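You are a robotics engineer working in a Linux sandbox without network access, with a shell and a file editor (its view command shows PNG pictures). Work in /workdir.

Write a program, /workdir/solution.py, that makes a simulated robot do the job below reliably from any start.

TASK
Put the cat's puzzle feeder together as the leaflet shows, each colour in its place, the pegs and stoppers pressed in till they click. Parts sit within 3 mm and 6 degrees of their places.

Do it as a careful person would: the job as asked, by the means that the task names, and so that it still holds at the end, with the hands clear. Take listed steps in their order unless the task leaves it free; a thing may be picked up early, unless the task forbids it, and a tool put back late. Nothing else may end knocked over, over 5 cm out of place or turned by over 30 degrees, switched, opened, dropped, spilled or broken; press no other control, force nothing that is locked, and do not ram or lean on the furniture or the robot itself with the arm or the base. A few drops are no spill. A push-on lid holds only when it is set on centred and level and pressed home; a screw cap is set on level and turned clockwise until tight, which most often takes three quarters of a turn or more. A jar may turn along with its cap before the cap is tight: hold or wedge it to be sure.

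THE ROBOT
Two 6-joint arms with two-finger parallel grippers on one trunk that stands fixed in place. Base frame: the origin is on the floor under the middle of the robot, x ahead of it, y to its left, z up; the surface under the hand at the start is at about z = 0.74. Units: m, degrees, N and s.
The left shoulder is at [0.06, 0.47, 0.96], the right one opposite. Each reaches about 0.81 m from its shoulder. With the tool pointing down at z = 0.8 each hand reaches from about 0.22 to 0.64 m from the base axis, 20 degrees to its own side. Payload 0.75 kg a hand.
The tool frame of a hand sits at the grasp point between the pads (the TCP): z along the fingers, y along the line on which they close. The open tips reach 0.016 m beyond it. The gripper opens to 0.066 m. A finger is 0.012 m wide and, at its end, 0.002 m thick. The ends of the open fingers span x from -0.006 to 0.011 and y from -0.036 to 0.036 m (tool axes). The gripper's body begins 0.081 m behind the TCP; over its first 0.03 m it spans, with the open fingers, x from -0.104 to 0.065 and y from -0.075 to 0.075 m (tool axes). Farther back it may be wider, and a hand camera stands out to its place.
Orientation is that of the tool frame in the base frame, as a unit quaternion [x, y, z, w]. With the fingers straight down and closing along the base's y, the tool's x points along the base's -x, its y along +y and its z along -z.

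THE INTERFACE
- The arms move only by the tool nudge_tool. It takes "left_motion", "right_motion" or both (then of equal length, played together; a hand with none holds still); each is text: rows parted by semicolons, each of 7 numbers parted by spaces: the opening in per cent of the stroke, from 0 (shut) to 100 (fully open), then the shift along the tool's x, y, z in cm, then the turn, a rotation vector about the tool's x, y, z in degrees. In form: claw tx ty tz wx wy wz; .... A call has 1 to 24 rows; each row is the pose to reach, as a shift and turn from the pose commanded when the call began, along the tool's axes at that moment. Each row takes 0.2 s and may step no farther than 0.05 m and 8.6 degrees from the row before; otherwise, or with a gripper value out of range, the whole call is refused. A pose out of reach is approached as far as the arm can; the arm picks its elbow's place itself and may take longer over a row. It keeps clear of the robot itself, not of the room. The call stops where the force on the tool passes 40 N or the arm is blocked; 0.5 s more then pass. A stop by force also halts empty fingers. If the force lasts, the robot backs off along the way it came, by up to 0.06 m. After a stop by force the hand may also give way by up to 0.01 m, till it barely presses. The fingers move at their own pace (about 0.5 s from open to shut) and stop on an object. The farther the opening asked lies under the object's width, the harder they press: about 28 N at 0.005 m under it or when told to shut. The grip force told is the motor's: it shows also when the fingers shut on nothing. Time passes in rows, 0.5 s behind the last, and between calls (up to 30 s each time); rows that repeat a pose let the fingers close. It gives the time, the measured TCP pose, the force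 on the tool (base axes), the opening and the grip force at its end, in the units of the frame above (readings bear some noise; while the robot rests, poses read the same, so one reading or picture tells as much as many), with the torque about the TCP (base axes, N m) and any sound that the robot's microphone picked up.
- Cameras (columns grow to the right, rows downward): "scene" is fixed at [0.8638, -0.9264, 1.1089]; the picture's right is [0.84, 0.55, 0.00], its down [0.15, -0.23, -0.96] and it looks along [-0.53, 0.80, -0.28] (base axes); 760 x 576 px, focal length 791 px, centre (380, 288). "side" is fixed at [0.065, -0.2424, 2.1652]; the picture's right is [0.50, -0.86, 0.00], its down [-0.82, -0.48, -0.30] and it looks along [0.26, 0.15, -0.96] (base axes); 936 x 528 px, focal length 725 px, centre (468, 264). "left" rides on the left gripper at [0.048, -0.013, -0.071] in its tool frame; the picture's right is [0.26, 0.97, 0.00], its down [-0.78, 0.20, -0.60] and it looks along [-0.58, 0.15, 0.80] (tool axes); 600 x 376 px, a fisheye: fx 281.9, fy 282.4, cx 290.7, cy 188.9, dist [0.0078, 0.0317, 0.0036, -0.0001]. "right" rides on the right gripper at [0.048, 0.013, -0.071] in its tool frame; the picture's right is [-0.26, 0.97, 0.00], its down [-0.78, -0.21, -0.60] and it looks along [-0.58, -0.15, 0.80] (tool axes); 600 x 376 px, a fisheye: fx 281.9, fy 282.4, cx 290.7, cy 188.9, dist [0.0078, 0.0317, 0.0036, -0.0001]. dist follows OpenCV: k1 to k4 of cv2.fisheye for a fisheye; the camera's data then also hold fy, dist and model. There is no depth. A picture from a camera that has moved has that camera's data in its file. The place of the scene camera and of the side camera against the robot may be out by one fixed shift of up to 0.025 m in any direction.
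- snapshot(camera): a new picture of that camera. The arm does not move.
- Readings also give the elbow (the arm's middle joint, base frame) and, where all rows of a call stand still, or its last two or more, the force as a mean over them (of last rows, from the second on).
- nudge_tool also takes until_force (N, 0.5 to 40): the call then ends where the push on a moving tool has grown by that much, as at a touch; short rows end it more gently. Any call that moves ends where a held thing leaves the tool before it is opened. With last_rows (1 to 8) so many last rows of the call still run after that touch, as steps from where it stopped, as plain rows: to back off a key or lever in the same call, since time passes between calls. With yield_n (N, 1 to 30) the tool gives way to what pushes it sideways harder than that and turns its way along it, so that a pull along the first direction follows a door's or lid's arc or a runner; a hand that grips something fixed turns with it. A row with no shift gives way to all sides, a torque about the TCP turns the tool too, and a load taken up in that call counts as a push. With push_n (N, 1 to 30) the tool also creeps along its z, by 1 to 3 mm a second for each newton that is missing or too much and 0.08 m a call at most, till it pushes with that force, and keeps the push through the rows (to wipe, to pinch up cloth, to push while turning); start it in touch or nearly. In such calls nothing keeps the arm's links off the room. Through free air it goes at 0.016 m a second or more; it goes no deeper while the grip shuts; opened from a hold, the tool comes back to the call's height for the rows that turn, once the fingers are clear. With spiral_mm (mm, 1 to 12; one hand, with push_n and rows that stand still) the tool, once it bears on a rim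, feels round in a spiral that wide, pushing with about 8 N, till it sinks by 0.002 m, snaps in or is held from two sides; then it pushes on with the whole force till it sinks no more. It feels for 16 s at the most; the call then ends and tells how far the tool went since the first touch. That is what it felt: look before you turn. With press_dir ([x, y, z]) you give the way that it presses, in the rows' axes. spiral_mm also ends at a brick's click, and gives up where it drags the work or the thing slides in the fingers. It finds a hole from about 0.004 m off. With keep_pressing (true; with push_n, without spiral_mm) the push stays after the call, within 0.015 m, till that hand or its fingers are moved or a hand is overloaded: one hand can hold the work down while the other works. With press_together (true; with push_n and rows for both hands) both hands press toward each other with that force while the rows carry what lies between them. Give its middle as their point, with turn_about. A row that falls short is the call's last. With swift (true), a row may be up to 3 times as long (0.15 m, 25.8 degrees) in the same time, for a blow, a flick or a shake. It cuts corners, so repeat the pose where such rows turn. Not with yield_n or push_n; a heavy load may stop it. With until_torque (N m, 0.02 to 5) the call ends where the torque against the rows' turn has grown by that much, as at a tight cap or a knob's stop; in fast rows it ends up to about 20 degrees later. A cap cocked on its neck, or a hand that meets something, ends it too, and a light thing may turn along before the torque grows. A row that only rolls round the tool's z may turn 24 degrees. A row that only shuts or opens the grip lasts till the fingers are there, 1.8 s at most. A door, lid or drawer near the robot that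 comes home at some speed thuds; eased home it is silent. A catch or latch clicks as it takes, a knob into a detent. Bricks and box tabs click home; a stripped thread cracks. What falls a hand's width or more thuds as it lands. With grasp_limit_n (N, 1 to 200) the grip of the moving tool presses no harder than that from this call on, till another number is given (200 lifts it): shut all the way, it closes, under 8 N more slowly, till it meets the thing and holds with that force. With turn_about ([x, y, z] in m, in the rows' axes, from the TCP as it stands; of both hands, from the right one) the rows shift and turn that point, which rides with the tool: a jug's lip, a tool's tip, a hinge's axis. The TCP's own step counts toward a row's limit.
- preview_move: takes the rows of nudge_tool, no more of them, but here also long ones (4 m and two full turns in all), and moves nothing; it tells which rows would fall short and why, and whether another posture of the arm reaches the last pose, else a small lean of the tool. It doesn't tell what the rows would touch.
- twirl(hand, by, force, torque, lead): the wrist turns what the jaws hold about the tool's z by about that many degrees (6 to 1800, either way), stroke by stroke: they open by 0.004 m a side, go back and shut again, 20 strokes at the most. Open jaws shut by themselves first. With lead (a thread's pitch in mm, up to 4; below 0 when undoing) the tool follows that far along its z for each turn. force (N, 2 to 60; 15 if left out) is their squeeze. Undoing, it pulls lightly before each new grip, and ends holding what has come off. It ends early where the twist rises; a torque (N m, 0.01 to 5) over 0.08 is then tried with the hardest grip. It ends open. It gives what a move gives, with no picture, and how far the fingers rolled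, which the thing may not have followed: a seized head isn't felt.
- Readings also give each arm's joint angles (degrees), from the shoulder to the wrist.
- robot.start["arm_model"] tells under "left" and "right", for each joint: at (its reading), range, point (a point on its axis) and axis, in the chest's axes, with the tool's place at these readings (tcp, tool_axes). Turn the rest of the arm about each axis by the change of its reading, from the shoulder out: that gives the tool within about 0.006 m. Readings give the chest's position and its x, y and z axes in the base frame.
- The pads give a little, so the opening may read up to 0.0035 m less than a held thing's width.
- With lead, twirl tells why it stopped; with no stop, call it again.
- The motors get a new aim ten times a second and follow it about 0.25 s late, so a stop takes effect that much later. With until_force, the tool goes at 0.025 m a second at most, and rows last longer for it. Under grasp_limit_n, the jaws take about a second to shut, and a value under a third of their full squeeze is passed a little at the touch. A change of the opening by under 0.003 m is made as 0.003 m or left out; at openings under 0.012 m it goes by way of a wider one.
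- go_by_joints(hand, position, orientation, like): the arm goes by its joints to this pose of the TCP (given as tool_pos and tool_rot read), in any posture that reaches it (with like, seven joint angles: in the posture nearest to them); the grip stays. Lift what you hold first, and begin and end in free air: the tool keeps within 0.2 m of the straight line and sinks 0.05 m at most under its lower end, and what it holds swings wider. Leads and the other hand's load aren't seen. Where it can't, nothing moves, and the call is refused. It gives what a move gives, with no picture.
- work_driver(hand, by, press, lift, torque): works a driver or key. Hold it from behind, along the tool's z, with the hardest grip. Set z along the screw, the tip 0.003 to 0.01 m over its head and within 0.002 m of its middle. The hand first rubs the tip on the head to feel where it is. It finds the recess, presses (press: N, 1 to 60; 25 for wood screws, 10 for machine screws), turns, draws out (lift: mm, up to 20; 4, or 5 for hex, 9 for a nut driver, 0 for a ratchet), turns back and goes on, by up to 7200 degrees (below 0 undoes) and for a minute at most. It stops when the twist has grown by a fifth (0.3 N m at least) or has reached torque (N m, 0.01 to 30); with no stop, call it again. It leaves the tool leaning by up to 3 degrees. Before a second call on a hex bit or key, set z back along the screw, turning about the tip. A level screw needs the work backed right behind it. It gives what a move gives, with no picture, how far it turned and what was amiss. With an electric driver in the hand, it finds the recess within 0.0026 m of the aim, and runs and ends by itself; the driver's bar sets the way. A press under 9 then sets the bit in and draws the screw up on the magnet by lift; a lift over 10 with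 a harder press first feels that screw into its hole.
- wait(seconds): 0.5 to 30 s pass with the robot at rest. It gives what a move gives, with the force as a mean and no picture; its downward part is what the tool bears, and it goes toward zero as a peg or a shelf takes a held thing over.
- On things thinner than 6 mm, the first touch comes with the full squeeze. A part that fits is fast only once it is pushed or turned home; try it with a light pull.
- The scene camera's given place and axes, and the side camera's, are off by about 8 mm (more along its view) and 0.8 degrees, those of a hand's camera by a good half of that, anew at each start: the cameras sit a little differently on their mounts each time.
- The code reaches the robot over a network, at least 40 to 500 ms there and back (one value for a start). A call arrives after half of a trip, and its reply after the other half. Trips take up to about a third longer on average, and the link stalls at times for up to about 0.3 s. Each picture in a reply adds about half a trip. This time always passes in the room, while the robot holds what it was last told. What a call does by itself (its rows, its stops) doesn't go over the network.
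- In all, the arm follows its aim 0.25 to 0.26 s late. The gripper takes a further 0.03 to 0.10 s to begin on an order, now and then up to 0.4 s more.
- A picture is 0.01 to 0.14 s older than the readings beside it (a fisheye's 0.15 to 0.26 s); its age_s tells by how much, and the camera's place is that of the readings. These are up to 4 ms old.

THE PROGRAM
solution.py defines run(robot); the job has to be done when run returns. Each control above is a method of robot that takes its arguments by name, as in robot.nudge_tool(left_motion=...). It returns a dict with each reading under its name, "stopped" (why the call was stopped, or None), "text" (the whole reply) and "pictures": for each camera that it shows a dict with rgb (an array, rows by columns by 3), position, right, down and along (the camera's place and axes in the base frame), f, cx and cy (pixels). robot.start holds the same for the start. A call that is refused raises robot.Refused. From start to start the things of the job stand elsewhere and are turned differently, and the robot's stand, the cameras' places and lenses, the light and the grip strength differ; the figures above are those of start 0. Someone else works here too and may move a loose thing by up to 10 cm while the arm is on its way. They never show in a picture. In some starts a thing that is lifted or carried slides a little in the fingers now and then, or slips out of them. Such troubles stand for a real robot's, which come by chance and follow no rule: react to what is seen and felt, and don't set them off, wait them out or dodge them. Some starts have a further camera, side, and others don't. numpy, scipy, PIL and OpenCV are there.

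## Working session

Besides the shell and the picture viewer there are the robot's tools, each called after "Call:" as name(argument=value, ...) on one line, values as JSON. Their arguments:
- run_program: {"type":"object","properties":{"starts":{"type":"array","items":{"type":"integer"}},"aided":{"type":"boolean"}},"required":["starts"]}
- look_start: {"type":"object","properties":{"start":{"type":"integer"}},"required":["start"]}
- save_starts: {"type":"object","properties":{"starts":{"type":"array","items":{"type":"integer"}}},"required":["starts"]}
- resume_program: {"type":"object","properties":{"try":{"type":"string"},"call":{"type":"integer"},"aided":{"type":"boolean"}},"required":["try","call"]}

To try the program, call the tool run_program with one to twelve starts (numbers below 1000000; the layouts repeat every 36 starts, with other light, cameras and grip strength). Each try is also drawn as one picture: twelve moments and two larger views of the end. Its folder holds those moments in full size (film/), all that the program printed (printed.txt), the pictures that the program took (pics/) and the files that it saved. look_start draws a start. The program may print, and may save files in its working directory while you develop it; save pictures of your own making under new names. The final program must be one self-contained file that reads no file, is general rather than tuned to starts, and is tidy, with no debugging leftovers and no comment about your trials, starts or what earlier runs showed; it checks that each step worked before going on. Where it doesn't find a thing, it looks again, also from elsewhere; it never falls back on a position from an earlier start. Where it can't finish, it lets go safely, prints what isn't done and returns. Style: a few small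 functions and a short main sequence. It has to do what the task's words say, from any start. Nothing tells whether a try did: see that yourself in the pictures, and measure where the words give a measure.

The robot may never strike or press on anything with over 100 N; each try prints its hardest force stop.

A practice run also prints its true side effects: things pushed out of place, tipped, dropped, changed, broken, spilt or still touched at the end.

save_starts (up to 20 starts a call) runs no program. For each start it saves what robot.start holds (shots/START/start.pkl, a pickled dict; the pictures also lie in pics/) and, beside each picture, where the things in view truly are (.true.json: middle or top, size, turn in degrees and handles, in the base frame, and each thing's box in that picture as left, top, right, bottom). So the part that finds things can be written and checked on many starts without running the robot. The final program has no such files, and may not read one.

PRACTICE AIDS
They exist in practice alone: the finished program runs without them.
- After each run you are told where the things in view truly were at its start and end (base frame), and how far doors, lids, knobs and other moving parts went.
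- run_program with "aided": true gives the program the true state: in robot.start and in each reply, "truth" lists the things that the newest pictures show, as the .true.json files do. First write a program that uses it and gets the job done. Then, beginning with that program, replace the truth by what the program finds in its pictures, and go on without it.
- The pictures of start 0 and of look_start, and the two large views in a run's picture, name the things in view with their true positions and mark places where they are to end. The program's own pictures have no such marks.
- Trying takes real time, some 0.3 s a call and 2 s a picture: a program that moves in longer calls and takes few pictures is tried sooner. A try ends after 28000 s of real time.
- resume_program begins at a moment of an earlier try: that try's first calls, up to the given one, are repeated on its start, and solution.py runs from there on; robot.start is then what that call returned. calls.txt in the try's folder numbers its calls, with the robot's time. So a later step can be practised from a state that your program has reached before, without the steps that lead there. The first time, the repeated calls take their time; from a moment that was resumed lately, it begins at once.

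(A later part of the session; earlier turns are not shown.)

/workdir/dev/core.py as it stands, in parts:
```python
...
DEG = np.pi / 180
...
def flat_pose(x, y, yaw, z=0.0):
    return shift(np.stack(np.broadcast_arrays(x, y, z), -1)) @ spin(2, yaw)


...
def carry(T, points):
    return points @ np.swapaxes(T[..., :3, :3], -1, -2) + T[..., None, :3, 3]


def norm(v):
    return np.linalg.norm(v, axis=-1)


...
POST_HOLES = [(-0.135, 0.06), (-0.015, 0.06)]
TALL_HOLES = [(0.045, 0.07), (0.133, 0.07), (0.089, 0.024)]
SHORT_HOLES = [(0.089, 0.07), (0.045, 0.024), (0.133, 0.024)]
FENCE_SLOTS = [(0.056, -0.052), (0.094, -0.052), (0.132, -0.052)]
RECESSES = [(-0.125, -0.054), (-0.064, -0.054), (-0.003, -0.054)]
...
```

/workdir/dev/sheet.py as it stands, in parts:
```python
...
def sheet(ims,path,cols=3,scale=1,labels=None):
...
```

Call:
run_program(starts=[543,546,549,552,554,557,561,565,569,573])

```text
start 543: the program ran to its end; ended at 1383 s after 873 calls; force stops 1, the hardest at 40 N; side effects: none; picture: runs/026_start543/film.png
truly, at the start (base frame, m): puzzle feeder base middle [0.456, 0.028, 0.763], turned -89.0 degrees; wavy fence middle [0.373, -0.217, 0.771], turned -89.0 degrees; wavy fence middle [0.374, -0.263, 0.771], turned -89.0 degrees; wavy fence middle [0.374, -0.309, 0.771], turned -89.0 degrees; treat well middle [0.483, 0.458, 0.764], turned 7.0 degrees; treat well middle [0.323, 0.322, 0.767], turned -89.0 degrees; treat well middle [0.323, 0.242, 0.767], turned -89.0 degrees; knob cover middle [0.404, 0.42, 0.766], turned -16.0 degrees; knob cover middle [0.385, 0.32, 0.766], turned -4.0 degrees; knob cover middle [0.31, 0.4, 0.766], turned 14.0 degrees; forked post middle [0.477, 0.394, 0.794], turned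 -89.0 degrees; forked post middle [0.478, 0.334, 0.794], turned -89.0 degrees; treat drum middle [0.552, 0.339, 0.777], turned -89.0 degrees; tall peg middle [0.302, -0.311, 0.761], turned 155.0 degrees; short peg middle [0.473, -0.165, 0.761], turned 128.0 degrees; tall peg middle [0.518, -0.175, 0.761], turned -85.0 degrees
truly, at the end (base frame, m): puzzle feeder base middle [0.456, 0.028, 0.763], turned -89.0 degrees; wavy fence middle [0.404, -0.066, 0.779], turned 90.0 degrees; wavy fence middle [0.405, -0.105, 0.779], turned -89.0 degrees; wavy fence middle [0.404, -0.028, 0.779], turned 90.0 degrees; treat well middle [0.401, 0.092, 0.775], turned 171.0 degrees; treat well middle [0.4, 0.153, 0.775], turned -149.0 degrees; treat well middle [0.401, 0.031, 0.775], turned 20.0 degrees; knob cover middle [0.4, 0.153, 0.797], turned -108.0 degrees; knob cover middle [0.4, 0.092, 0.797], turned 99.0 degrees; knob cover middle [0.401, 0.032, 0.797], turned 107.0 degrees; forked post middle [0.514, 0.163, 0.802], turned 91.0 degrees; forked post middle [0.516, 0.044, 0.802], turned 91.0 degrees; treat drum middle [0.515, 0.103, 0.824], turned -89.0 degrees; tall peg middle [0.527, -0.104, 0.794], turned -95.0 degrees; short peg middle [0.481, -0.105, 0.783], turned -99.0 degrees; tall peg middle [0.48, -0.061, 0.794], turned 178.0 degrees

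start 546: the program ran to its end; ended at 1260 s after 745 calls; force stops 0; side effects: none; picture: runs/026_start546/film.png
truly, at the start (base frame, m): puzzle feeder base middle [0.489, -0.011, 0.763], turned -90.0 degrees; wavy fence middle [0.404, -0.255, 0.771], turned -90.0 degrees; wavy fence middle [0.405, -0.301, 0.771], turned -90.0 degrees; wavy fence middle [0.405, -0.347, 0.771], turned -90.0 degrees; treat well middle [0.385, 0.4, 0.767], turned -30.0 degrees; treat well middle [0.624, 0.229, 0.767], turned 112.0 degrees; treat well middle [0.347, -0.035, 0.767], turned 159.0 degrees; knob cover middle [0.42, 0.294, 0.766], turned 87.0 degrees; knob cover middle [0.416, 0.211, 0.766], turned -76.0 degrees; knob cover middle [0.528, 0.425, 0.76], turned -83.0 degrees; forked post middle [0.513, 0.354, 0.794], turned -90.0 degrees; forked post middle [0.513, 0.294, 0.794], turned -90.0 degrees; treat drum middle [0.632, 0.288, 0.77], turned -173.0 degrees; tall peg middle [0.536, -0.422, 0.761], turned 50.0 degrees; short peg middle [0.572, -0.213, 0.761], turned 93.0 degrees; tall peg middle [0.512, -0.207, 0.761], turned -58.0 degrees
truly, at the end (base frame, m): puzzle feeder base middle [0.488, -0.01, 0.763], turned -90.0 degrees; wavy fence middle [0.436, -0.067, 0.779], turned 90.0 degrees; wavy fence middle [0.437, -0.143, 0.779], turned 90.0 degrees; wavy fence middle [0.437, -0.105, 0.779], turned 90.0 degrees; treat well middle [0.433, 0.053, 0.775], turned 76.0 degrees; treat well middle [0.433, 0.115, 0.775], turned 10.0 degrees; treat well middle [0.434, -0.008, 0.775], turned 83.0 degrees; knob cover middle [0.433, 0.114, 0.797], turned -124.0 degrees; knob cover middle [0.432, 0.053, 0.797], turned 98.0 degrees;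 knob cover middle [0.434, -0.008, 0.797], turned 97.0 degrees; forked post middle [0.548, 0.005, 0.802], turned -89.0 degrees; forked post middle [0.547, 0.125, 0.802], turned -90.0 degrees; treat drum middle [0.547, 0.065, 0.824], turned 90.0 degrees; tall peg middle [0.558, -0.055, 0.794], turned -129.0 degrees; short peg middle [0.513, -0.143, 0.782], turned -100.0 degrees; tall peg middle [0.513, -0.099, 0.793], turned -166.0 degrees

start 549: the program ran to its end; ended at 1251 s after 895 calls; force stops 0; side effects: none; picture: runs/026_start549/film.png
truly, at the start (base frame, m): puzzle feeder base middle [0.449, 0.019, 0.763], turned -92.0 degrees; wavy fence middle [0.356, -0.222, 0.771], turned -92.0 degrees; wavy fence middle [0.355, -0.268, 0.771], turned -92.0 degrees; wavy fence middle [0.353, -0.314, 0.771], turned -92.0 degrees; treat well middle [0.338, 0.456, 0.762], turned -115.0 degrees; treat well middle [0.321, 0.309, 0.767], turned 114.0 degrees; treat well middle [0.398, 0.227, 0.767], turned 158.0 degrees; knob cover middle [0.403, 0.316, 0.766], turned -92.0 degrees; knob cover middle [0.3, 0.101, 0.766], turned -81.0 degrees; knob cover middle [0.406, 0.396, 0.766], turned -92.0 degrees; forked post middle [0.485, 0.383, 0.794], turned -92.0 degrees; forked post middle [0.484, 0.323, 0.794], turned -92.0 degrees; treat drum middle [0.559, 0.326, 0.777], turned -92.0 degrees; tall peg middle [0.283, -0.089, 0.761], turned -33.0 degrees; short peg middle [0.563, -0.292, 0.761], turned -175.0 degrees; tall peg middle [0.492, -0.18, 0.761], turned 85.0 degrees
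truly, at the end (base frame, m): puzzle feeder base middle [0.448, 0.019, 0.763], turned -92.0 degrees; wavy fence middle [0.394, -0.036, 0.779], turned 88.0 degrees; wavy fence middle [0.393, -0.073, 0.779], turned 88.0 degrees; wavy fence middle [0.392, -0.111, 0.779], turned -92.0 degrees; treat well middle [0.399, 0.146, 0.775], turned 75.0 degrees; treat well middle [0.397, 0.085, 0.775], turned -138.0 degrees; treat well middle [0.394, 0.024, 0.775], turned -41.0 degrees; knob cover middle [0.399, 0.146, 0.797], turned 25.0 degrees; knob cover middle [0.397, 0.085, 0.797], turned 22.0 degrees; knob cover middle [0.393, 0.025, 0.797], turned 25.0 degrees; forked post middle [0.513, 0.152, 0.802], turned 88.0 degrees; forked post middle [0.509, 0.031, 0.802], turned 88.0 degrees; treat drum middle [0.511, 0.091, 0.824], turned -92.0 degrees; tall peg middle [0.514, -0.117, 0.794], turned -104.0 degrees; short peg middle [0.467, -0.115, 0.783], turned -80.0 degrees; tall peg middle [0.469, -0.071, 0.794], turned 153.0 degrees

start 552: the program ran to its end; ended at 1064 s after 750 calls; force stops 0; side effects: none; picture: runs/026_start552/film.png
truly, at the start (base frame, m): puzzle feeder base middle [0.396, -0.117, 0.763], turned -90.0 degrees; wavy fence middle [0.31, -0.361, 0.771], turned -90.0 degrees; wavy fence middle [0.309, -0.407, 0.771], turned -90.0 degrees; wavy fence middle [0.309, -0.453, 0.771], turned -90.0 degrees; treat well middle [0.255, 0.297, 0.767], turned 173.0 degrees; treat well middle [0.267, 0.216, 0.767], turned 167.0 degrees; treat well middle [0.246, 0.044, 0.767], turned -90.0 degrees; knob cover middle [0.521, 0.296, 0.766], turned 101.0 degrees; knob cover middle [0.294, 0.109, 0.766], turned -19.0 degrees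; knob cover middle [0.37, 0.082, 0.766], turned -93.0 degrees; forked post middle [0.424, 0.247, 0.794], turned -90.0 degrees; forked post middle [0.424, 0.187, 0.794], turned -90.0 degrees; treat drum middle [0.632, 0.141, 0.759], turned 87.0 degrees; tall peg middle [0.504, -0.317, 0.761], turned 49.0 degrees; short peg middle [0.312, -0.321, 0.761], turned 65.0 degrees; tall peg middle [0.519, -0.529, 0.761], turned 96.0 degrees
truly, at the end (base frame, m): puzzle feeder base middle [0.396, -0.117, 0.763], turned -90.0 degrees; wavy fence middle [0.344, -0.211, 0.779], turned -90.0 degrees; wavy fence middle [0.343, -0.249, 0.779], turned -90.0 degrees; wavy fence middle [0.344, -0.173, 0.779], turned -90.0 degrees; treat well middle [0.342, -0.114, 0.775], turned -99.0 degrees; treat well middle [0.343, 0.008, 0.775], turned -124.0 degrees; treat well middle [0.342, -0.054, 0.775], turned 30.0 degrees; knob cover middle [0.342, 0.008, 0.797], turned -92.0 degrees; knob cover middle [0.343, -0.054, 0.797], turned 88.0 degrees; knob cover middle [0.342, -0.114, 0.797], turned -48.0 degrees; forked post middle [0.456, -0.103, 0.802], turned -90.0 degrees; forked post middle [0.458, 0.017, 0.802], turned 90.0 degrees; treat drum middle [0.457, -0.044, 0.824], turned 89.0 degrees; tall peg middle [0.42, -0.207, 0.794], turned 124.0 degrees; short peg middle [0.419, -0.251, 0.783], turned -102.0 degrees; tall peg middle [0.465, -0.251, 0.794], turned -64.0 degrees

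start 554: the program ran to its end; ended at 1461 s after 891 calls; force stops 0; side effects: none; picture: runs/026_start554/film.png
truly, at the start (base frame, m): puzzle feeder base middle [0.44, -0.093, 0.763], turned -89.0 degrees; wavy fence middle [0.358, -0.338, 0.771], turned -89.0 degrees; wavy fence middle [0.358, -0.384, 0.771], turned -89.0 degrees; wavy fence middle [0.359, -0.43, 0.771], turned -89.0 degrees; treat well middle [0.306, 0.28, 0.767], turned -89.0 degrees; treat well middle [0.307, 0.2, 0.767], turned -89.0 degrees; treat well middle [0.307, 0.134, 0.767], turned -13.0 degrees; knob cover middle [0.382, 0.201, 0.766], turned -89.0 degrees; knob cover middle [0.382, 0.121, 0.766], turned -89.0 degrees; knob cover middle [0.405, 0.27, 0.766], turned 100.0 degrees; forked post middle [0.461, 0.272, 0.794], turned -89.0 degrees; forked post middle [0.461, 0.212, 0.794], turned -89.0 degrees; treat drum middle [0.568, 0.225, 0.772], turned -142.0 degrees; tall peg middle [0.345, -0.276, 0.761], turned 75.0 degrees; short peg middle [0.304, -0.14, 0.761], turned 26.0 degrees; tall peg middle [0.583, -0.373, 0.761], turned 120.0 degrees
truly, at the end (base frame, m): puzzle feeder base middle [0.44, -0.093, 0.763], turned -89.0 degrees; wavy fence middle [0.39, -0.225, 0.779], turned -89.0 degrees; wavy fence middle [0.389, -0.188, 0.779], turned -89.0 degrees; wavy fence middle [0.389, -0.149, 0.779], turned -89.0 degrees; treat well middle [0.386, -0.09, 0.775], turned -4.0 degrees; treat well middle [0.385, -0.03, 0.775], turned 46.0 degrees; treat well middle [0.384, 0.032, 0.775], turned 111.0 degrees; knob cover middle [0.383, 0.032, 0.797], turned 43.0 degrees; knob cover middle [0.385, -0.03, 0.797], turned -19.0 degrees; knob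 cover middle [0.385, -0.09, 0.797], turned -67.0 degrees; forked post middle [0.498, 0.043, 0.802], turned -89.0 degrees; forked post middle [0.5, -0.077, 0.802], turned -89.0 degrees; treat drum middle [0.499, -0.017, 0.824], turned 91.0 degrees; tall peg middle [0.511, -0.225, 0.793], turned -76.0 degrees; short peg middle [0.511, -0.181, 0.782], turned -89.0 degrees; tall peg middle [0.51, -0.137, 0.793], turned -76.0 degrees

start 557: the program ran to its end; ended at 1338 s after 787 calls; force stops 0; side effects: none; picture: runs/026_start557/film.png
truly, at the start (base frame, m): puzzle feeder base middle [0.455, 0.04, 0.763], turned -90.0 degrees; wavy fence middle [0.37, -0.204, 0.771], turned -90.0 degrees; wavy fence middle [0.37, -0.25, 0.771], turned -90.0 degrees; wavy fence middle [0.37, -0.296, 0.771], turned -90.0 degrees; treat well middle [0.327, 0.472, 0.763], turned 50.0 degrees; treat well middle [0.325, 0.266, 0.767], turned 60.0 degrees; treat well middle [0.304, 0.087, 0.767], turned -20.0 degrees; knob cover middle [0.4, 0.335, 0.766], turned -90.0 degrees; knob cover middle [0.4, 0.255, 0.766], turned -90.0 degrees; knob cover middle [0.426, 0.42, 0.766], turned -91.0 degrees; forked post middle [0.48, 0.405, 0.794], turned -90.0 degrees; forked post middle [0.48, 0.345, 0.794], turned -90.0 degrees; treat drum middle [0.555, 0.35, 0.777], turned -90.0 degrees; tall peg middle [0.348, -0.372, 0.761], turned 62.0 degrees; short peg middle [0.405, -0.159, 0.761], turned -153.0 degrees; tall peg middle [0.638, -0.262, 0.749], turned -158.0 degrees
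truly, at the end (base frame, m): puzzle feeder base middle [0.455, 0.04, 0.763], turned -90.0 degrees; wavy fence middle [0.403, -0.092, 0.779], turned -90.0 degrees; wavy fence middle [0.402, -0.055, 0.779], turned 90.0 degrees; wavy fence middle [0.402, -0.016, 0.779], turned 90.0 degrees; treat well middle [0.401, 0.165, 0.775], turned 32.0 degrees; treat well middle [0.401, 0.104, 0.775], turned 169.0 degrees; treat well middle [0.401, 0.043, 0.775], turned 56.0 degrees; knob cover middle [0.401, 0.165, 0.797], turned 24.0 degrees; knob cover middle [0.401, 0.104, 0.797], turned 63.0 degrees; knob cover middle [0.401, 0.043, 0.797], turned -15.0 degrees; forked post middle [0.515, 0.175, 0.802], turned 90.0 degrees; forked post middle [0.515, 0.055, 0.802], turned 89.0 degrees; treat drum middle [0.515, 0.115, 0.824], turned -90.0 degrees; tall peg middle [0.525, -0.005, 0.794], turned -79.0 degrees; short peg middle [0.479, -0.005, 0.782], turned -158.0 degrees; tall peg middle [0.525, -0.093, 0.794], turned -101.0 degrees

start 561: the program ran to its end; ended at 1308 s after 821 calls; force stops 0; side effects: none; picture: runs/026_start561/film.png
truly, at the start (base frame, m): puzzle feeder base middle [0.455, 0.04, 0.763], turned -90.0 degrees; wavy fence middle [0.37, -0.204, 0.771], turned -90.0 degrees; wavy fence middle [0.37, -0.25, 0.771], turned -90.0 degrees; wavy fence middle [0.37, -0.296, 0.771], turned -90.0 degrees; treat well middle [0.405, 0.346, 0.767], turned 134.0 degrees; treat well middle [0.335, 0.328, 0.767], turned -4.0 degrees; treat well middle [0.325, 0.255, 0.767], turned -90.0 degrees; knob cover middle [0.308, 0.178, 0.766], turned -80.0 degrees; knob cover middle [0.4, 0.255, 0.766], turned -90.0 degrees; knob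 cover middle [0.477, 0.478, 0.76], turned 38.0 degrees; forked post middle [0.48, 0.405, 0.794], turned -90.0 degrees; forked post middle [0.48, 0.345, 0.794], turned -90.0 degrees; treat drum middle [0.741, 0.455, 0.759], turned 112.0 degrees; tall peg middle [0.626, -0.249, 0.749], turned 2.0 degrees; short peg middle [0.538, -0.162, 0.761], turned 82.0 degrees; tall peg middle [0.324, -0.049, 0.761], turned -38.0 degrees
truly, at the end (base frame, m): puzzle feeder base middle [0.455, 0.04, 0.763], turned -90.0 degrees; wavy fence middle [0.403, -0.092, 0.779], turned 90.0 degrees; wavy fence middle [0.403, -0.054, 0.779], turned 90.0 degrees; wavy fence middle [0.403, -0.016, 0.779], turned 90.0 degrees; treat well middle [0.401, 0.043, 0.775], turned -121.0 degrees; treat well middle [0.401, 0.165, 0.775], turned -71.0 degrees; treat well middle [0.401, 0.104, 0.775], turned 33.0 degrees; knob cover middle [0.402, 0.164, 0.797], turned -24.0 degrees; knob cover middle [0.4, 0.104, 0.797], turned -12.0 degrees; knob cover middle [0.4, 0.043, 0.797], turned -157.0 degrees; forked post middle [0.515, 0.175, 0.802], turned 90.0 degrees; forked post middle [0.515, 0.055, 0.802], turned 90.0 degrees; treat drum middle [0.514, 0.115, 0.824], turned 90.0 degrees; tall peg middle [0.479, -0.049, 0.794], turned -11.0 degrees; short peg middle [0.479, -0.093, 0.783], turned -146.0 degrees; tall peg middle [0.525, -0.093, 0.793], turned -97.0 degrees

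start 565: the program ran to its end; ended at 1026 s after 716 calls; force stops 0; side effects: none; picture: runs/026_start565/film.png
truly, at the start (base frame, m): puzzle feeder base middle [0.455, -0.06, 0.763], turned -90.0 degrees; wavy fence middle [0.37, -0.304, 0.771], turned -90.0 degrees; wavy fence middle [0.37, -0.35, 0.771], turned -90.0 degrees; wavy fence middle [0.37, -0.396, 0.771], turned -90.0 degrees; treat well middle [0.302, 0.304, 0.767], turned 104.0 degrees; treat well middle [0.319, 0.204, 0.767], turned 128.0 degrees; treat well middle [0.303, 0.122, 0.767], turned -173.0 degrees; knob cover middle [0.43, 0.236, 0.766], turned -176.0 degrees; knob cover middle [0.412, 0.146, 0.766], turned 110.0 degrees; knob cover middle [0.377, 0.34, 0.766], turned 56.0 degrees; forked post middle [0.48, 0.305, 0.794], turned -90.0 degrees; forked post middle [0.48, 0.245, 0.794], turned -90.0 degrees; treat drum middle [0.567, 0.326, 0.771], turned 134.0 degrees; tall peg middle [0.462, -0.456, 0.761], turned 41.0 degrees; short peg middle [0.334, -0.147, 0.761], turned -36.0 degrees; tall peg middle [0.618, -0.184, 0.749], turned 2.0 degrees
truly, at the end (base frame, m): puzzle feeder base middle [0.455, -0.06, 0.763], turned -90.0 degrees; wavy fence middle [0.403, -0.116, 0.779], turned -90.0 degrees; wavy fence middle [0.403, -0.192, 0.779], turned -90.0 degrees; wavy fence middle [0.403, -0.154, 0.779], turned -90.0 degrees; treat well middle [0.401, -0.057, 0.775], turned -135.0 degrees; treat well middle [0.4, 0.065, 0.775], turned -112.0 degrees; treat well middle [0.401, 0.004, 0.775], turned -50.0 degrees; knob cover middle [0.4, 0.066, 0.797], turned -104.0 degrees; knob cover middle [0.401, 0.003, 0.797], turned -41.0 degrees;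 knob cover middle [0.4, -0.056, 0.797], turned -138.0 degrees; forked post middle [0.515, -0.045, 0.802], turned -90.0 degrees; forked post middle [0.515, 0.075, 0.802], turned -90.0 degrees; treat drum middle [0.515, 0.014, 0.824], turned 90.0 degrees; tall peg middle [0.525, -0.193, 0.794], turned 169.0 degrees; short peg middle [0.479, -0.193, 0.783], turned -56.0 degrees; tall peg middle [0.525, -0.105, 0.793], turned 172.0 degrees

start 569: the program ran to its end; ended at 1454 s after 890 calls; force stops 0; side effects: none; picture: runs/026_start569/film.png
truly, at the start (base frame, m): puzzle feeder base middle [0.448, -0.059, 0.763], turned -89.0 degrees; wavy fence middle [0.365, -0.303, 0.771], turned -89.0 degrees; wavy fence middle [0.366, -0.349, 0.771], turned -89.0 degrees; wavy fence middle [0.366, -0.395, 0.771], turned -89.0 degrees; treat well middle [0.314, 0.315, 0.767], turned -89.0 degrees; treat well middle [0.305, 0.251, 0.767], turned -110.0 degrees; treat well middle [0.552, 0.373, 0.763], turned 84.0 degrees; knob cover middle [0.39, 0.236, 0.766], turned -89.0 degrees; knob cover middle [0.391, 0.156, 0.766], turned -89.0 degrees; knob cover middle [0.389, 0.316, 0.766], turned -89.0 degrees; forked post middle [0.469, 0.307, 0.794], turned -89.0 degrees; forked post middle [0.47, 0.247, 0.794], turned -89.0 degrees; treat drum middle [0.545, 0.252, 0.777], turned -89.0 degrees; tall peg middle [0.289, -0.371, 0.761], turned -27.0 degrees; short peg middle [0.567, -0.254, 0.761], turned 42.0 degrees; tall peg middle [0.441, -0.374, 0.761], turned -15.0 degrees
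truly, at the end (base frame, m): puzzle feeder base middle [0.447, -0.059, 0.763], turned -90.0 degrees; wavy fence middle [0.396, -0.115, 0.779], turned -90.0 degrees; wavy fence middle [0.396, -0.191, 0.779], turned -90.0 degrees; wavy fence middle [0.396, -0.153, 0.779], turned -90.0 degrees; treat well middle [0.392, 0.066, 0.775], turned 28.0 degrees; treat well middle [0.393, -0.056, 0.775], turned 33.0 degrees; treat well middle [0.392, 0.005, 0.775], turned -107.0 degrees; knob cover middle [0.392, 0.067, 0.797], turned 57.0 degrees; knob cover middle [0.392, 0.005, 0.797], turned 92.0 degrees; knob cover middle [0.393, -0.056, 0.797], turned 74.0 degrees; forked post middle [0.507, -0.044, 0.802], turned -90.0 degrees; forked post middle [0.507, 0.077, 0.802], turned -90.0 degrees; treat drum middle [0.507, 0.016, 0.824], turned -90.0 degrees; tall peg middle [0.518, -0.103, 0.794], turned -101.0 degrees; short peg middle [0.472, -0.104, 0.783], turned 102.0 degrees; tall peg middle [0.472, -0.148, 0.794], turned 164.0 degrees

start 573: the program ran to its end; ended at 5163 s after 2775 calls; force stops 0; side effects: none; picture: runs/026_start573/film.png
truly, at the start (base frame, m): puzzle feeder base middle [0.462, -0.111, 0.763], turned -92.0 degrees; wavy fence middle [0.369, -0.352, 0.771], turned -92.0 degrees; wavy fence middle [0.367, -0.398, 0.771], turned -92.0 degrees; wavy fence middle [0.366, -0.444, 0.771], turned -92.0 degrees; treat well middle [0.344, 0.268, 0.767], turned -92.0 degrees; treat well middle [0.481, 0.302, 0.767], turned 89.0 degrees; treat well middle [0.332, 0.208, 0.767], turned 85.0 degrees; knob cover middle [0.417, 0.186, 0.766], turned -92.0 degrees; knob cover middle [0.414, 0.106, 0.766], turned -92.0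 degrees; knob cover middle [0.419, 0.266, 0.766], turned -92.0 degrees; forked post middle [0.499, 0.253, 0.794], turned -92.0 degrees; forked post middle [0.497, 0.193, 0.794], turned -92.0 degrees; treat drum middle [0.572, 0.196, 0.777], turned -92.0 degrees; tall peg middle [0.481, -0.294, 0.761], turned 62.0 degrees; short peg middle [0.569, -0.519, 0.761], turned -103.0 degrees; tall peg middle [0.463, -0.574, 0.749], turned 116.0 degrees
truly, at the end (base frame, m): puzzle feeder base middle [0.462, -0.112, 0.763], turned -92.0 degrees; wavy fence middle [0.407, -0.205, 0.779], turned -92.0 degrees; wavy fence middle [0.406, -0.243, 0.779], turned -92.0 degrees; wavy fence middle [0.409, -0.167, 0.779], turned -92.0 degrees; treat well middle [0.409, -0.108, 0.775], turned 36.0 degrees; treat well middle [0.412, 0.014, 0.775], turned -44.0 degrees; treat well middle [0.41, -0.047, 0.775], turned -167.0 degrees; knob cover middle [0.363, 0.18, 0.766], turned -138.0 degrees; knob cover middle [0.414, 0.105, 0.766], turned -92.0 degrees; knob cover middle [0.42, 0.265, 0.766], turned -92.0 degrees; forked post middle [0.527, 0.021, 0.802], turned -91.0 degrees; forked post middle [0.523, -0.099, 0.802], turned -92.0 degrees; treat drum middle [0.524, -0.039, 0.824], turned -92.0 degrees; tall peg middle [0.483, -0.202, 0.794], turned 158.0 degrees; short peg middle [0.529, -0.204, 0.782], turned 93.0 degrees; tall peg middle [0.531, -0.16, 0.793], turned 155.0 degrees
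Stopped: the red cover won't go in. Not done: red cover, yellow cover, blue cover
```

```bash
cd /workdir; for s in 543 546 549 552 554 557 561 565 569 573; do echo "$s printed: [$(cat runs/026_start$s/printed.txt)] $(cmp runs/026_start$s/solution.py solution.py && echo same)"; done; ls runs/026_start543/film; ls runs/026_start573/pics | wc -l; ls runs/026_start573/pics | tail -4; grep -v "go_by_joints$\|wait$\|nudge_tool$\|snapshot$" runs/026_start543/calls.txt | head; cd dev; cat sheet.py
```

```text
543 printed: [] same
546 printed: [] same
549 printed: [] same
552 printed: [] same
554 printed: [] same
557 printed: [] same
561 printed: [] same
565 printed: [] same
569 printed: [] same
573 printed: [Stopped: the red cover won't go in. Not done: red cover, yellow cover, blue cover] same
00_0s.png
01_42s.png
02_121s.png
03_172s.png
04_244s.png
05_339s.png
06_469s.png
07_651s.png
08_899s.png
09_1053s.png
10_1233s.png
11_1383s.png
982
994_left.json
994_left.png
997_right.json
997_right.png
import cv2,numpy as np
def sheet(ims,path,cols=3,scale=1,labels=None):
    ims=[cv2.resize(np.ascontiguousarray(i[...,::-1]),None,fx=scale,fy=scale,interpolation=cv2.INTER_CUBIC) for i in ims]
    H=max(i.shape[0] for i in ims);W=max(i.shape[1] for i in ims)
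    out=np.zeros((H*((len(ims)+cols-1)//cols),W*cols,3),'u1')
    for k,i in enumerate(ims):
        if labels is not None: cv2.putText(i,str(labels[k]),(4,16),0,0.5,(0,255,255),1,cv2.LINE_AA)
        out[k//cols*H:k//cols*H+i.shape[0],k%cols*W:k%cols*W+i.shape[1]]=i
    cv2.imwrite(path,out)
```

View /workdir/runs/026_start573/film.png

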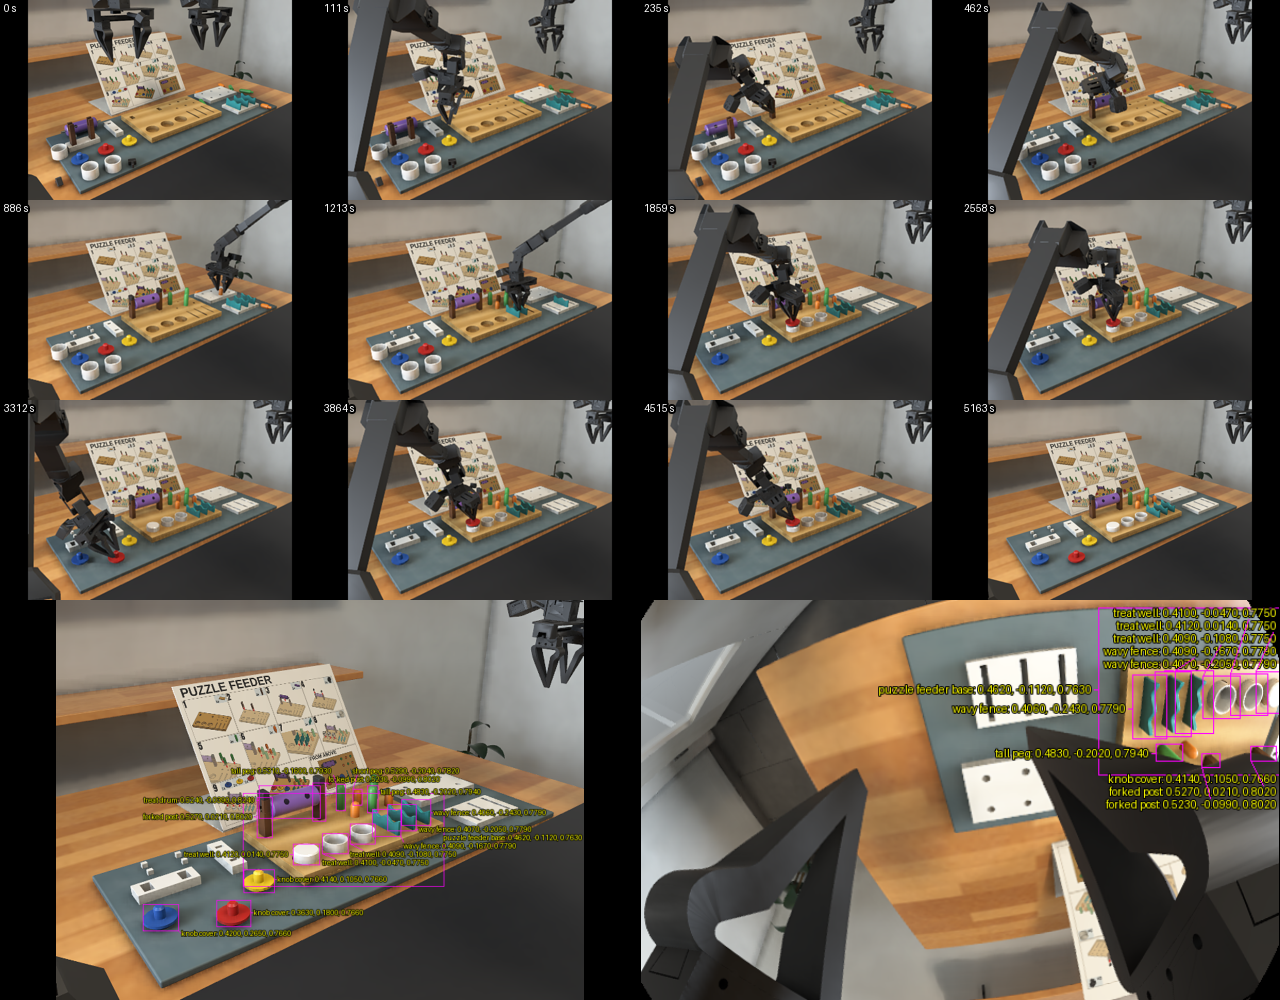

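```bash
cd /workdir/dev; export OMP_NUM_THREADS=1 OPENBLAS_NUM_THREADS=1; python - <<'EOF'
import glob,cv2,json,numpy as np
from sheet import sheet
D='/workdir/runs/026_start573/'
F=sorted(glob.glob(D+'pics/*.png'),key=lambda f:int(f.split('/')[-1].split('_')[0]))
calls=[l.split() for l in open(D+'calls.txt') if l.split()[-1]=='snapshot']
F=[f for f in F if not f.split('/')[-1].startswith('000')]
print(len(F),len(calls))
sel=[(f,c) for f,c in zip(F,calls) if 1270<float(c[1])<1700]
print([(c[0],c[1]) for f,c in sel][::5],len(sel))
sheet([cv2.imread(f)[...,::-1] for f,c in sel[:42]],'/workdir/pics/a.png',6,.45,[c[0]+' '+c[1] for f,c in sel[:42]])
ims=[];lab=[]
for s in (543,546,549,552,554,557,561,565,569):
    f=sorted(glob.glob(f'/workdir/runs/026_start{s}/film/*.png'))[-1]; ims.append(cv2.imread(f)[...,::-1]); lab.append(s)
sheet(ims,'/workdir/pics/b.png',3,.85,lab)
EOF
```

```text
487 487
[('693', '1270.7'), ('704', '1301.4'), ('720', '1335.3'), ('753', '1386.0'), ('771', '1429.1'), ('795', '1471.2'), ('821', '1521.3'), ('841', '1563.2'), ('876', '1613.0'), ('892', '1652.6')] 49
```

View /workdir/pics/a.png

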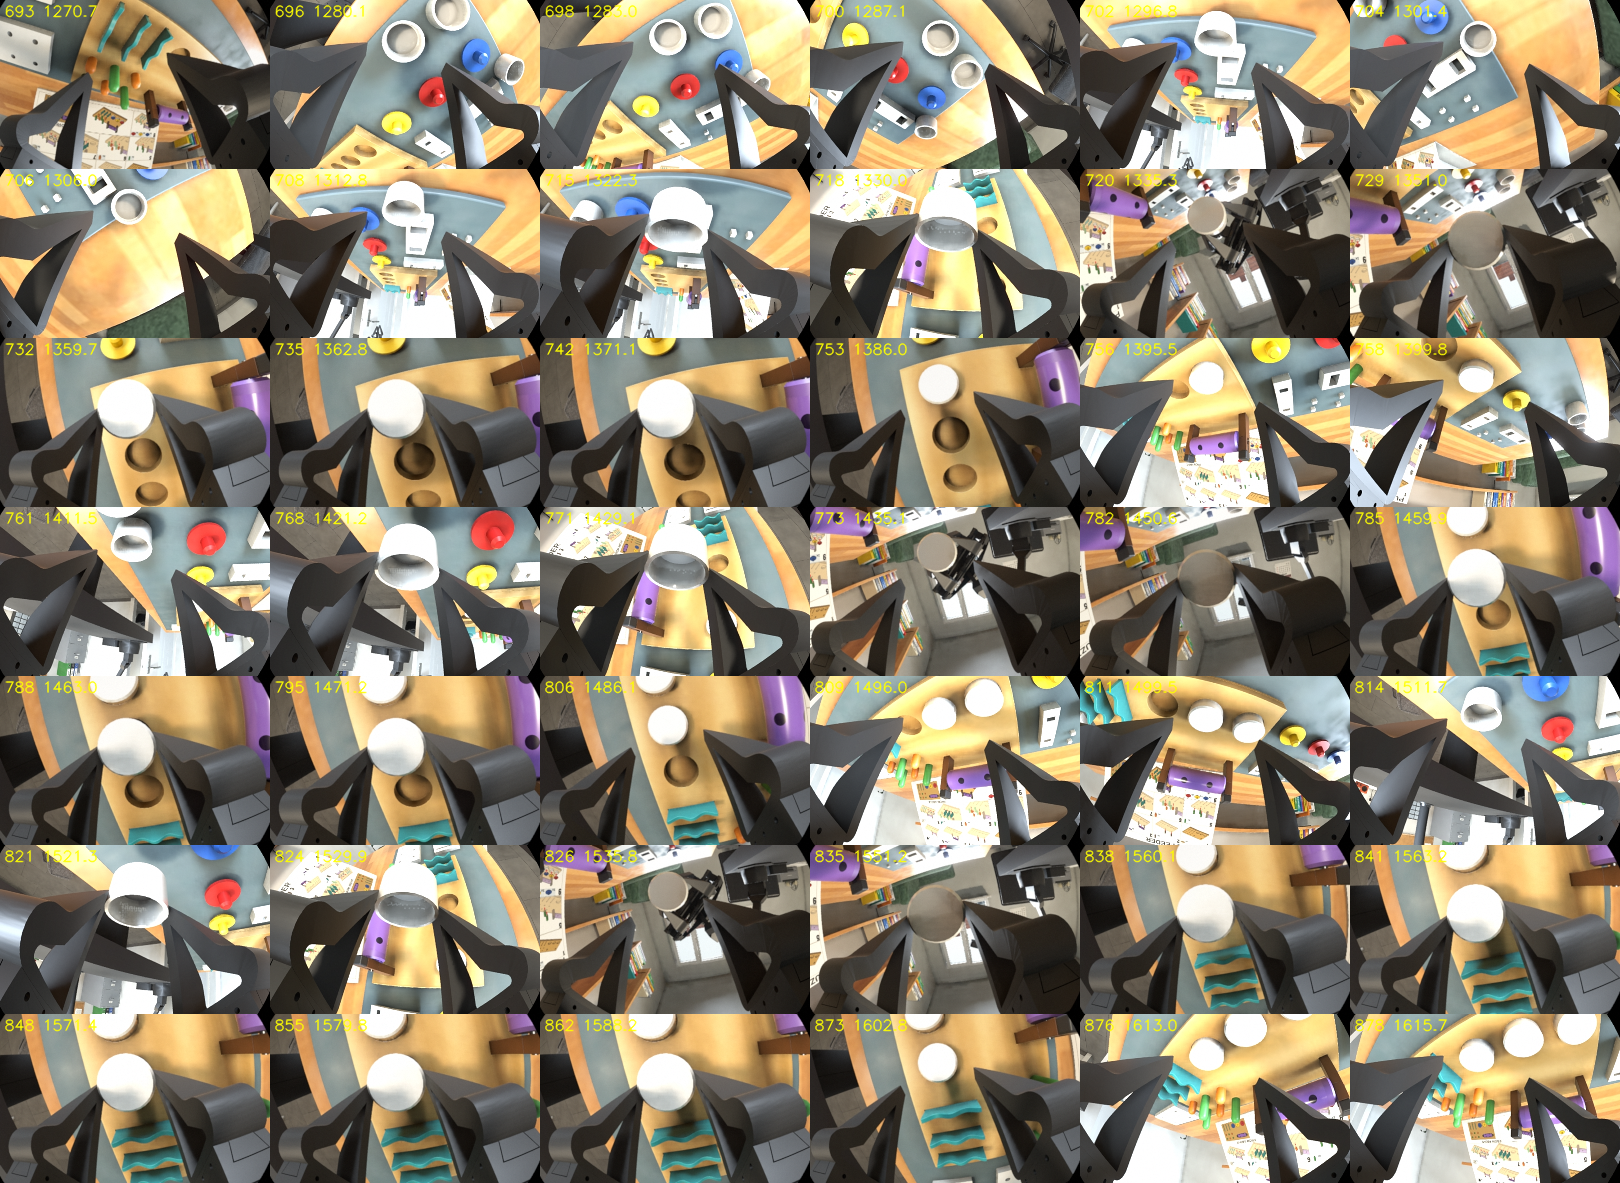

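View /workdir/pics/b.png

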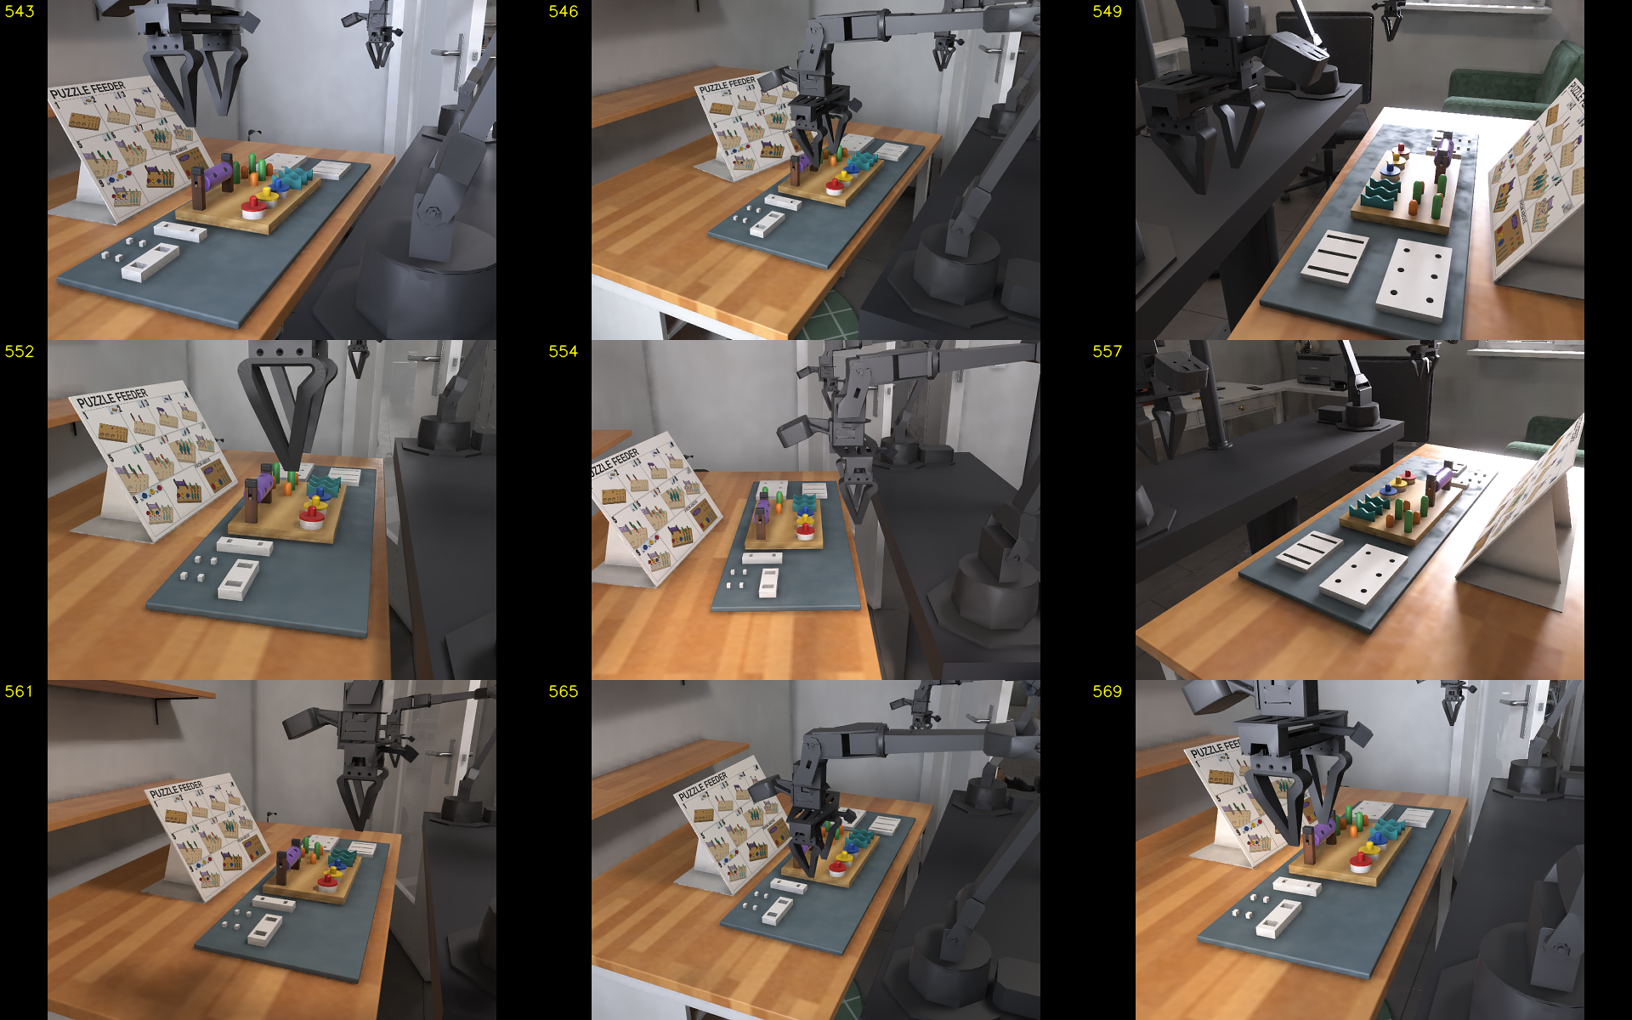

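```bash
cd /workdir; echo "runs with traces: $(ls runs/019_*/trace.txt runs/02*/trace.txt | wc -l)"; grep -H "plan well" runs/01[6-9]_*/trace.txt runs/02*/trace.txt | grep -E "up \[[^]]* -(1|0\.[5-9]) ?\]" | cut -c1-140; echo "--"; grep -h "plan well" runs/019_*/trace.txt runs/02*/trace.txt | wc -l
```

```text
runs with traces: 70
--
220
```

```bash
cd /workdir/dev; export OMP_NUM_THREADS=1 OPENBLAS_NUM_THREADS=1; python - <<'EOF'
import numpy as np
from core import *
E={543:((.456,.028,-89),dict(f=[(.404,-.066,90),(.405,-.105,-89),(.404,-.028,90)],w=[(.401,.092),(.4,.153),(.401,.031)],c=[(.4,.153),(.4,.092),(.401,.032)],p=[(.514,.163,91),(.516,.044,91)],d=[(.515,.103,-89)],t=[(.527,-.104),(.48,-.061)],s=[(.481,-.105)])),
546:((.488,-.01,-90),dict(f=[(.436,-.067,90),(.437,-.143,90),(.437,-.105,90)],w=[(.433,.053),(.433,.115),(.434,-.008)],c=[(.433,.114),(.432,.053),(.434,-.008)],p=[(.548,.005,-89),(.547,.125,-90)],d=[(.547,.065,90)],t=[(.558,-.055),(.513,-.099)],s=[(.513,-.143)])),
549:((.448,.019,-92),dict(f=[(.394,-.036,88),(.393,-.073,88),(.392,-.111,-92)],w=[(.399,.146),(.397,.085),(.394,.024)],c=[(.399,.146),(.397,.085),(.393,.025)],p=[(.513,.152,88),(.509,.031,88)],d=[(.511,.091,-92)],t=[(.514,-.117),(.469,-.071)],s=[(.467,-.115)])),
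552:((.396,-.117,-90),dict(f=[(.344,-.211,-90),(.343,-.249,-90),(.344,-.173,-90)],w=[(.342,-.114),(.343,.008),(.342,-.054)],c=[(.342,.008),(.343,-.054),(.342,-.114)],p=[(.456,-.103,-90),(.458,.017,90)],d=[(.457,-.044,89)],t=[(.42,-.207),(.465,-.251)],s=[(.419,-.251)])),
554:((.44,-.093,-89),dict(f=[(.39,-.225,-89),(.389,-.188,-89),(.389,-.149,-89)],w=[(.386,-.09),(.385,-.03),(.384,.032)],c=[(.383,.032),(.385,-.03),(.385,-.09)],p=[(.498,.043,-89),(.5,-.077,-89)],d=[(.499,-.017,91)],t=[(.511,-.225),(.51,-.137)],s=[(.511,-.181)])),
557:((.455,.04,-90),dict(f=[(.403,-.092,-90),(.402,-.055,90),(.402,-.016,90)],w=[(.401,.165),(.401,.104),(.401,.043)],c=[(.401,.165),(.401,.104),(.401,.043)],p=[(.515,.175,90),(.515,.055,89)],d=[(.515,.115,-90)],t=[(.525,-.005),(.525,-.093)],s=[(.479,-.005)])),
561:((.455,.04,-90),dict(f=[(.403,-.092,90),(.403,-.054,90),(.403,-.016,90)],w=[(.401,.043),(.401,.165),(.401,.104)],c=[(.402,.164),(.4,.104),(.4,.043)],p=[(.515,.175,90),(.515,.055,90)],d=[(.514,.115,90)],t=[(.479,-.049),(.525,-.093)],s=[(.479,-.093)])),
565:((.455,-.06,-90),dict(f=[(.403,-.116,-90),(.403,-.192,-90),(.403,-.154,-90)],w=[(.401,-.057),(.4,.065),(.401,.004)],c=[(.4,.066),(.401,.003),(.4,-.056)],p=[(.515,-.045,-90),(.515,.075,-90)],d=[(.515,.014,90)],t=[(.525,-.193),(.525,-.105)],s=[(.479,-.193)])),
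569:((.447,-.059,-90),dict(f=[(.396,-.115,-90),(.396,-.191,-90),(.396,-.153,-90)],w=[(.392,.066),(.393,-.056),(.392,.005)],c=[(.392,.067),(.392,.005),(.393,-.056)],p=[(.507,-.044,-90),(.507,.077,-90)],d=[(.507,.016,-90)],t=[(.518,-.103),(.472,-.148)],s=[(.472,-.104)]))}
G=dict(f=FENCE_SLOTS,w=RECESSES,c=RECESSES,p=POST_HOLES,d=[(-.075,.06)],t=TALL_HOLES,s=SHORT_HOLES)
for s,((x,y,a),P) in E.items():
    B=flat_pose(x,y,a*DEG); far=max(norm(carry(B,np.c_[np.array(G[k]),np.zeros(len(G[k]))])[:,:2]-p[:2]).min() for k in P for p in P[k]); turn=max(abs((p[2]-a+90)%180-90) for k in P for p in P[k] if len(p)>2)
    print(s,'worst offset %.1f mm, worst turn %d deg'%(far*1e3,turn))
import glob,cv2
from sheet import sheet
ims=[];lab=[]
for s in E:
    F=sorted(glob.glob(f'/workdir/runs/026_start{s}/pics/*.png'),key=lambda f:int(f.split('/')[-1].split('_')[0]))
    for f in F[-2:]: ims.append(cv2.imread(f)[...,::-1]); lab.append(s)
sheet(ims,'/workdir/pics/a.png',4,.7,lab)
EOF
```

```text
543 worst offset 2.2 mm, worst turn 1 deg
546 worst offset 2.2 mm, worst turn 1 deg
549 worst offset 1.6 mm, worst turn 0 deg
552 worst offset 2.2 mm, worst turn 1 deg
554 worst offset 1.3 mm, worst turn 0 deg
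557 worst offset 1.4 mm, worst turn 1 deg
561 worst offset 1.4 mm, worst turn 0 deg
565 worst offset 1.4 mm, worst turn 0 deg
569 worst offset 1.4 mm, worst turn 0 deg
```

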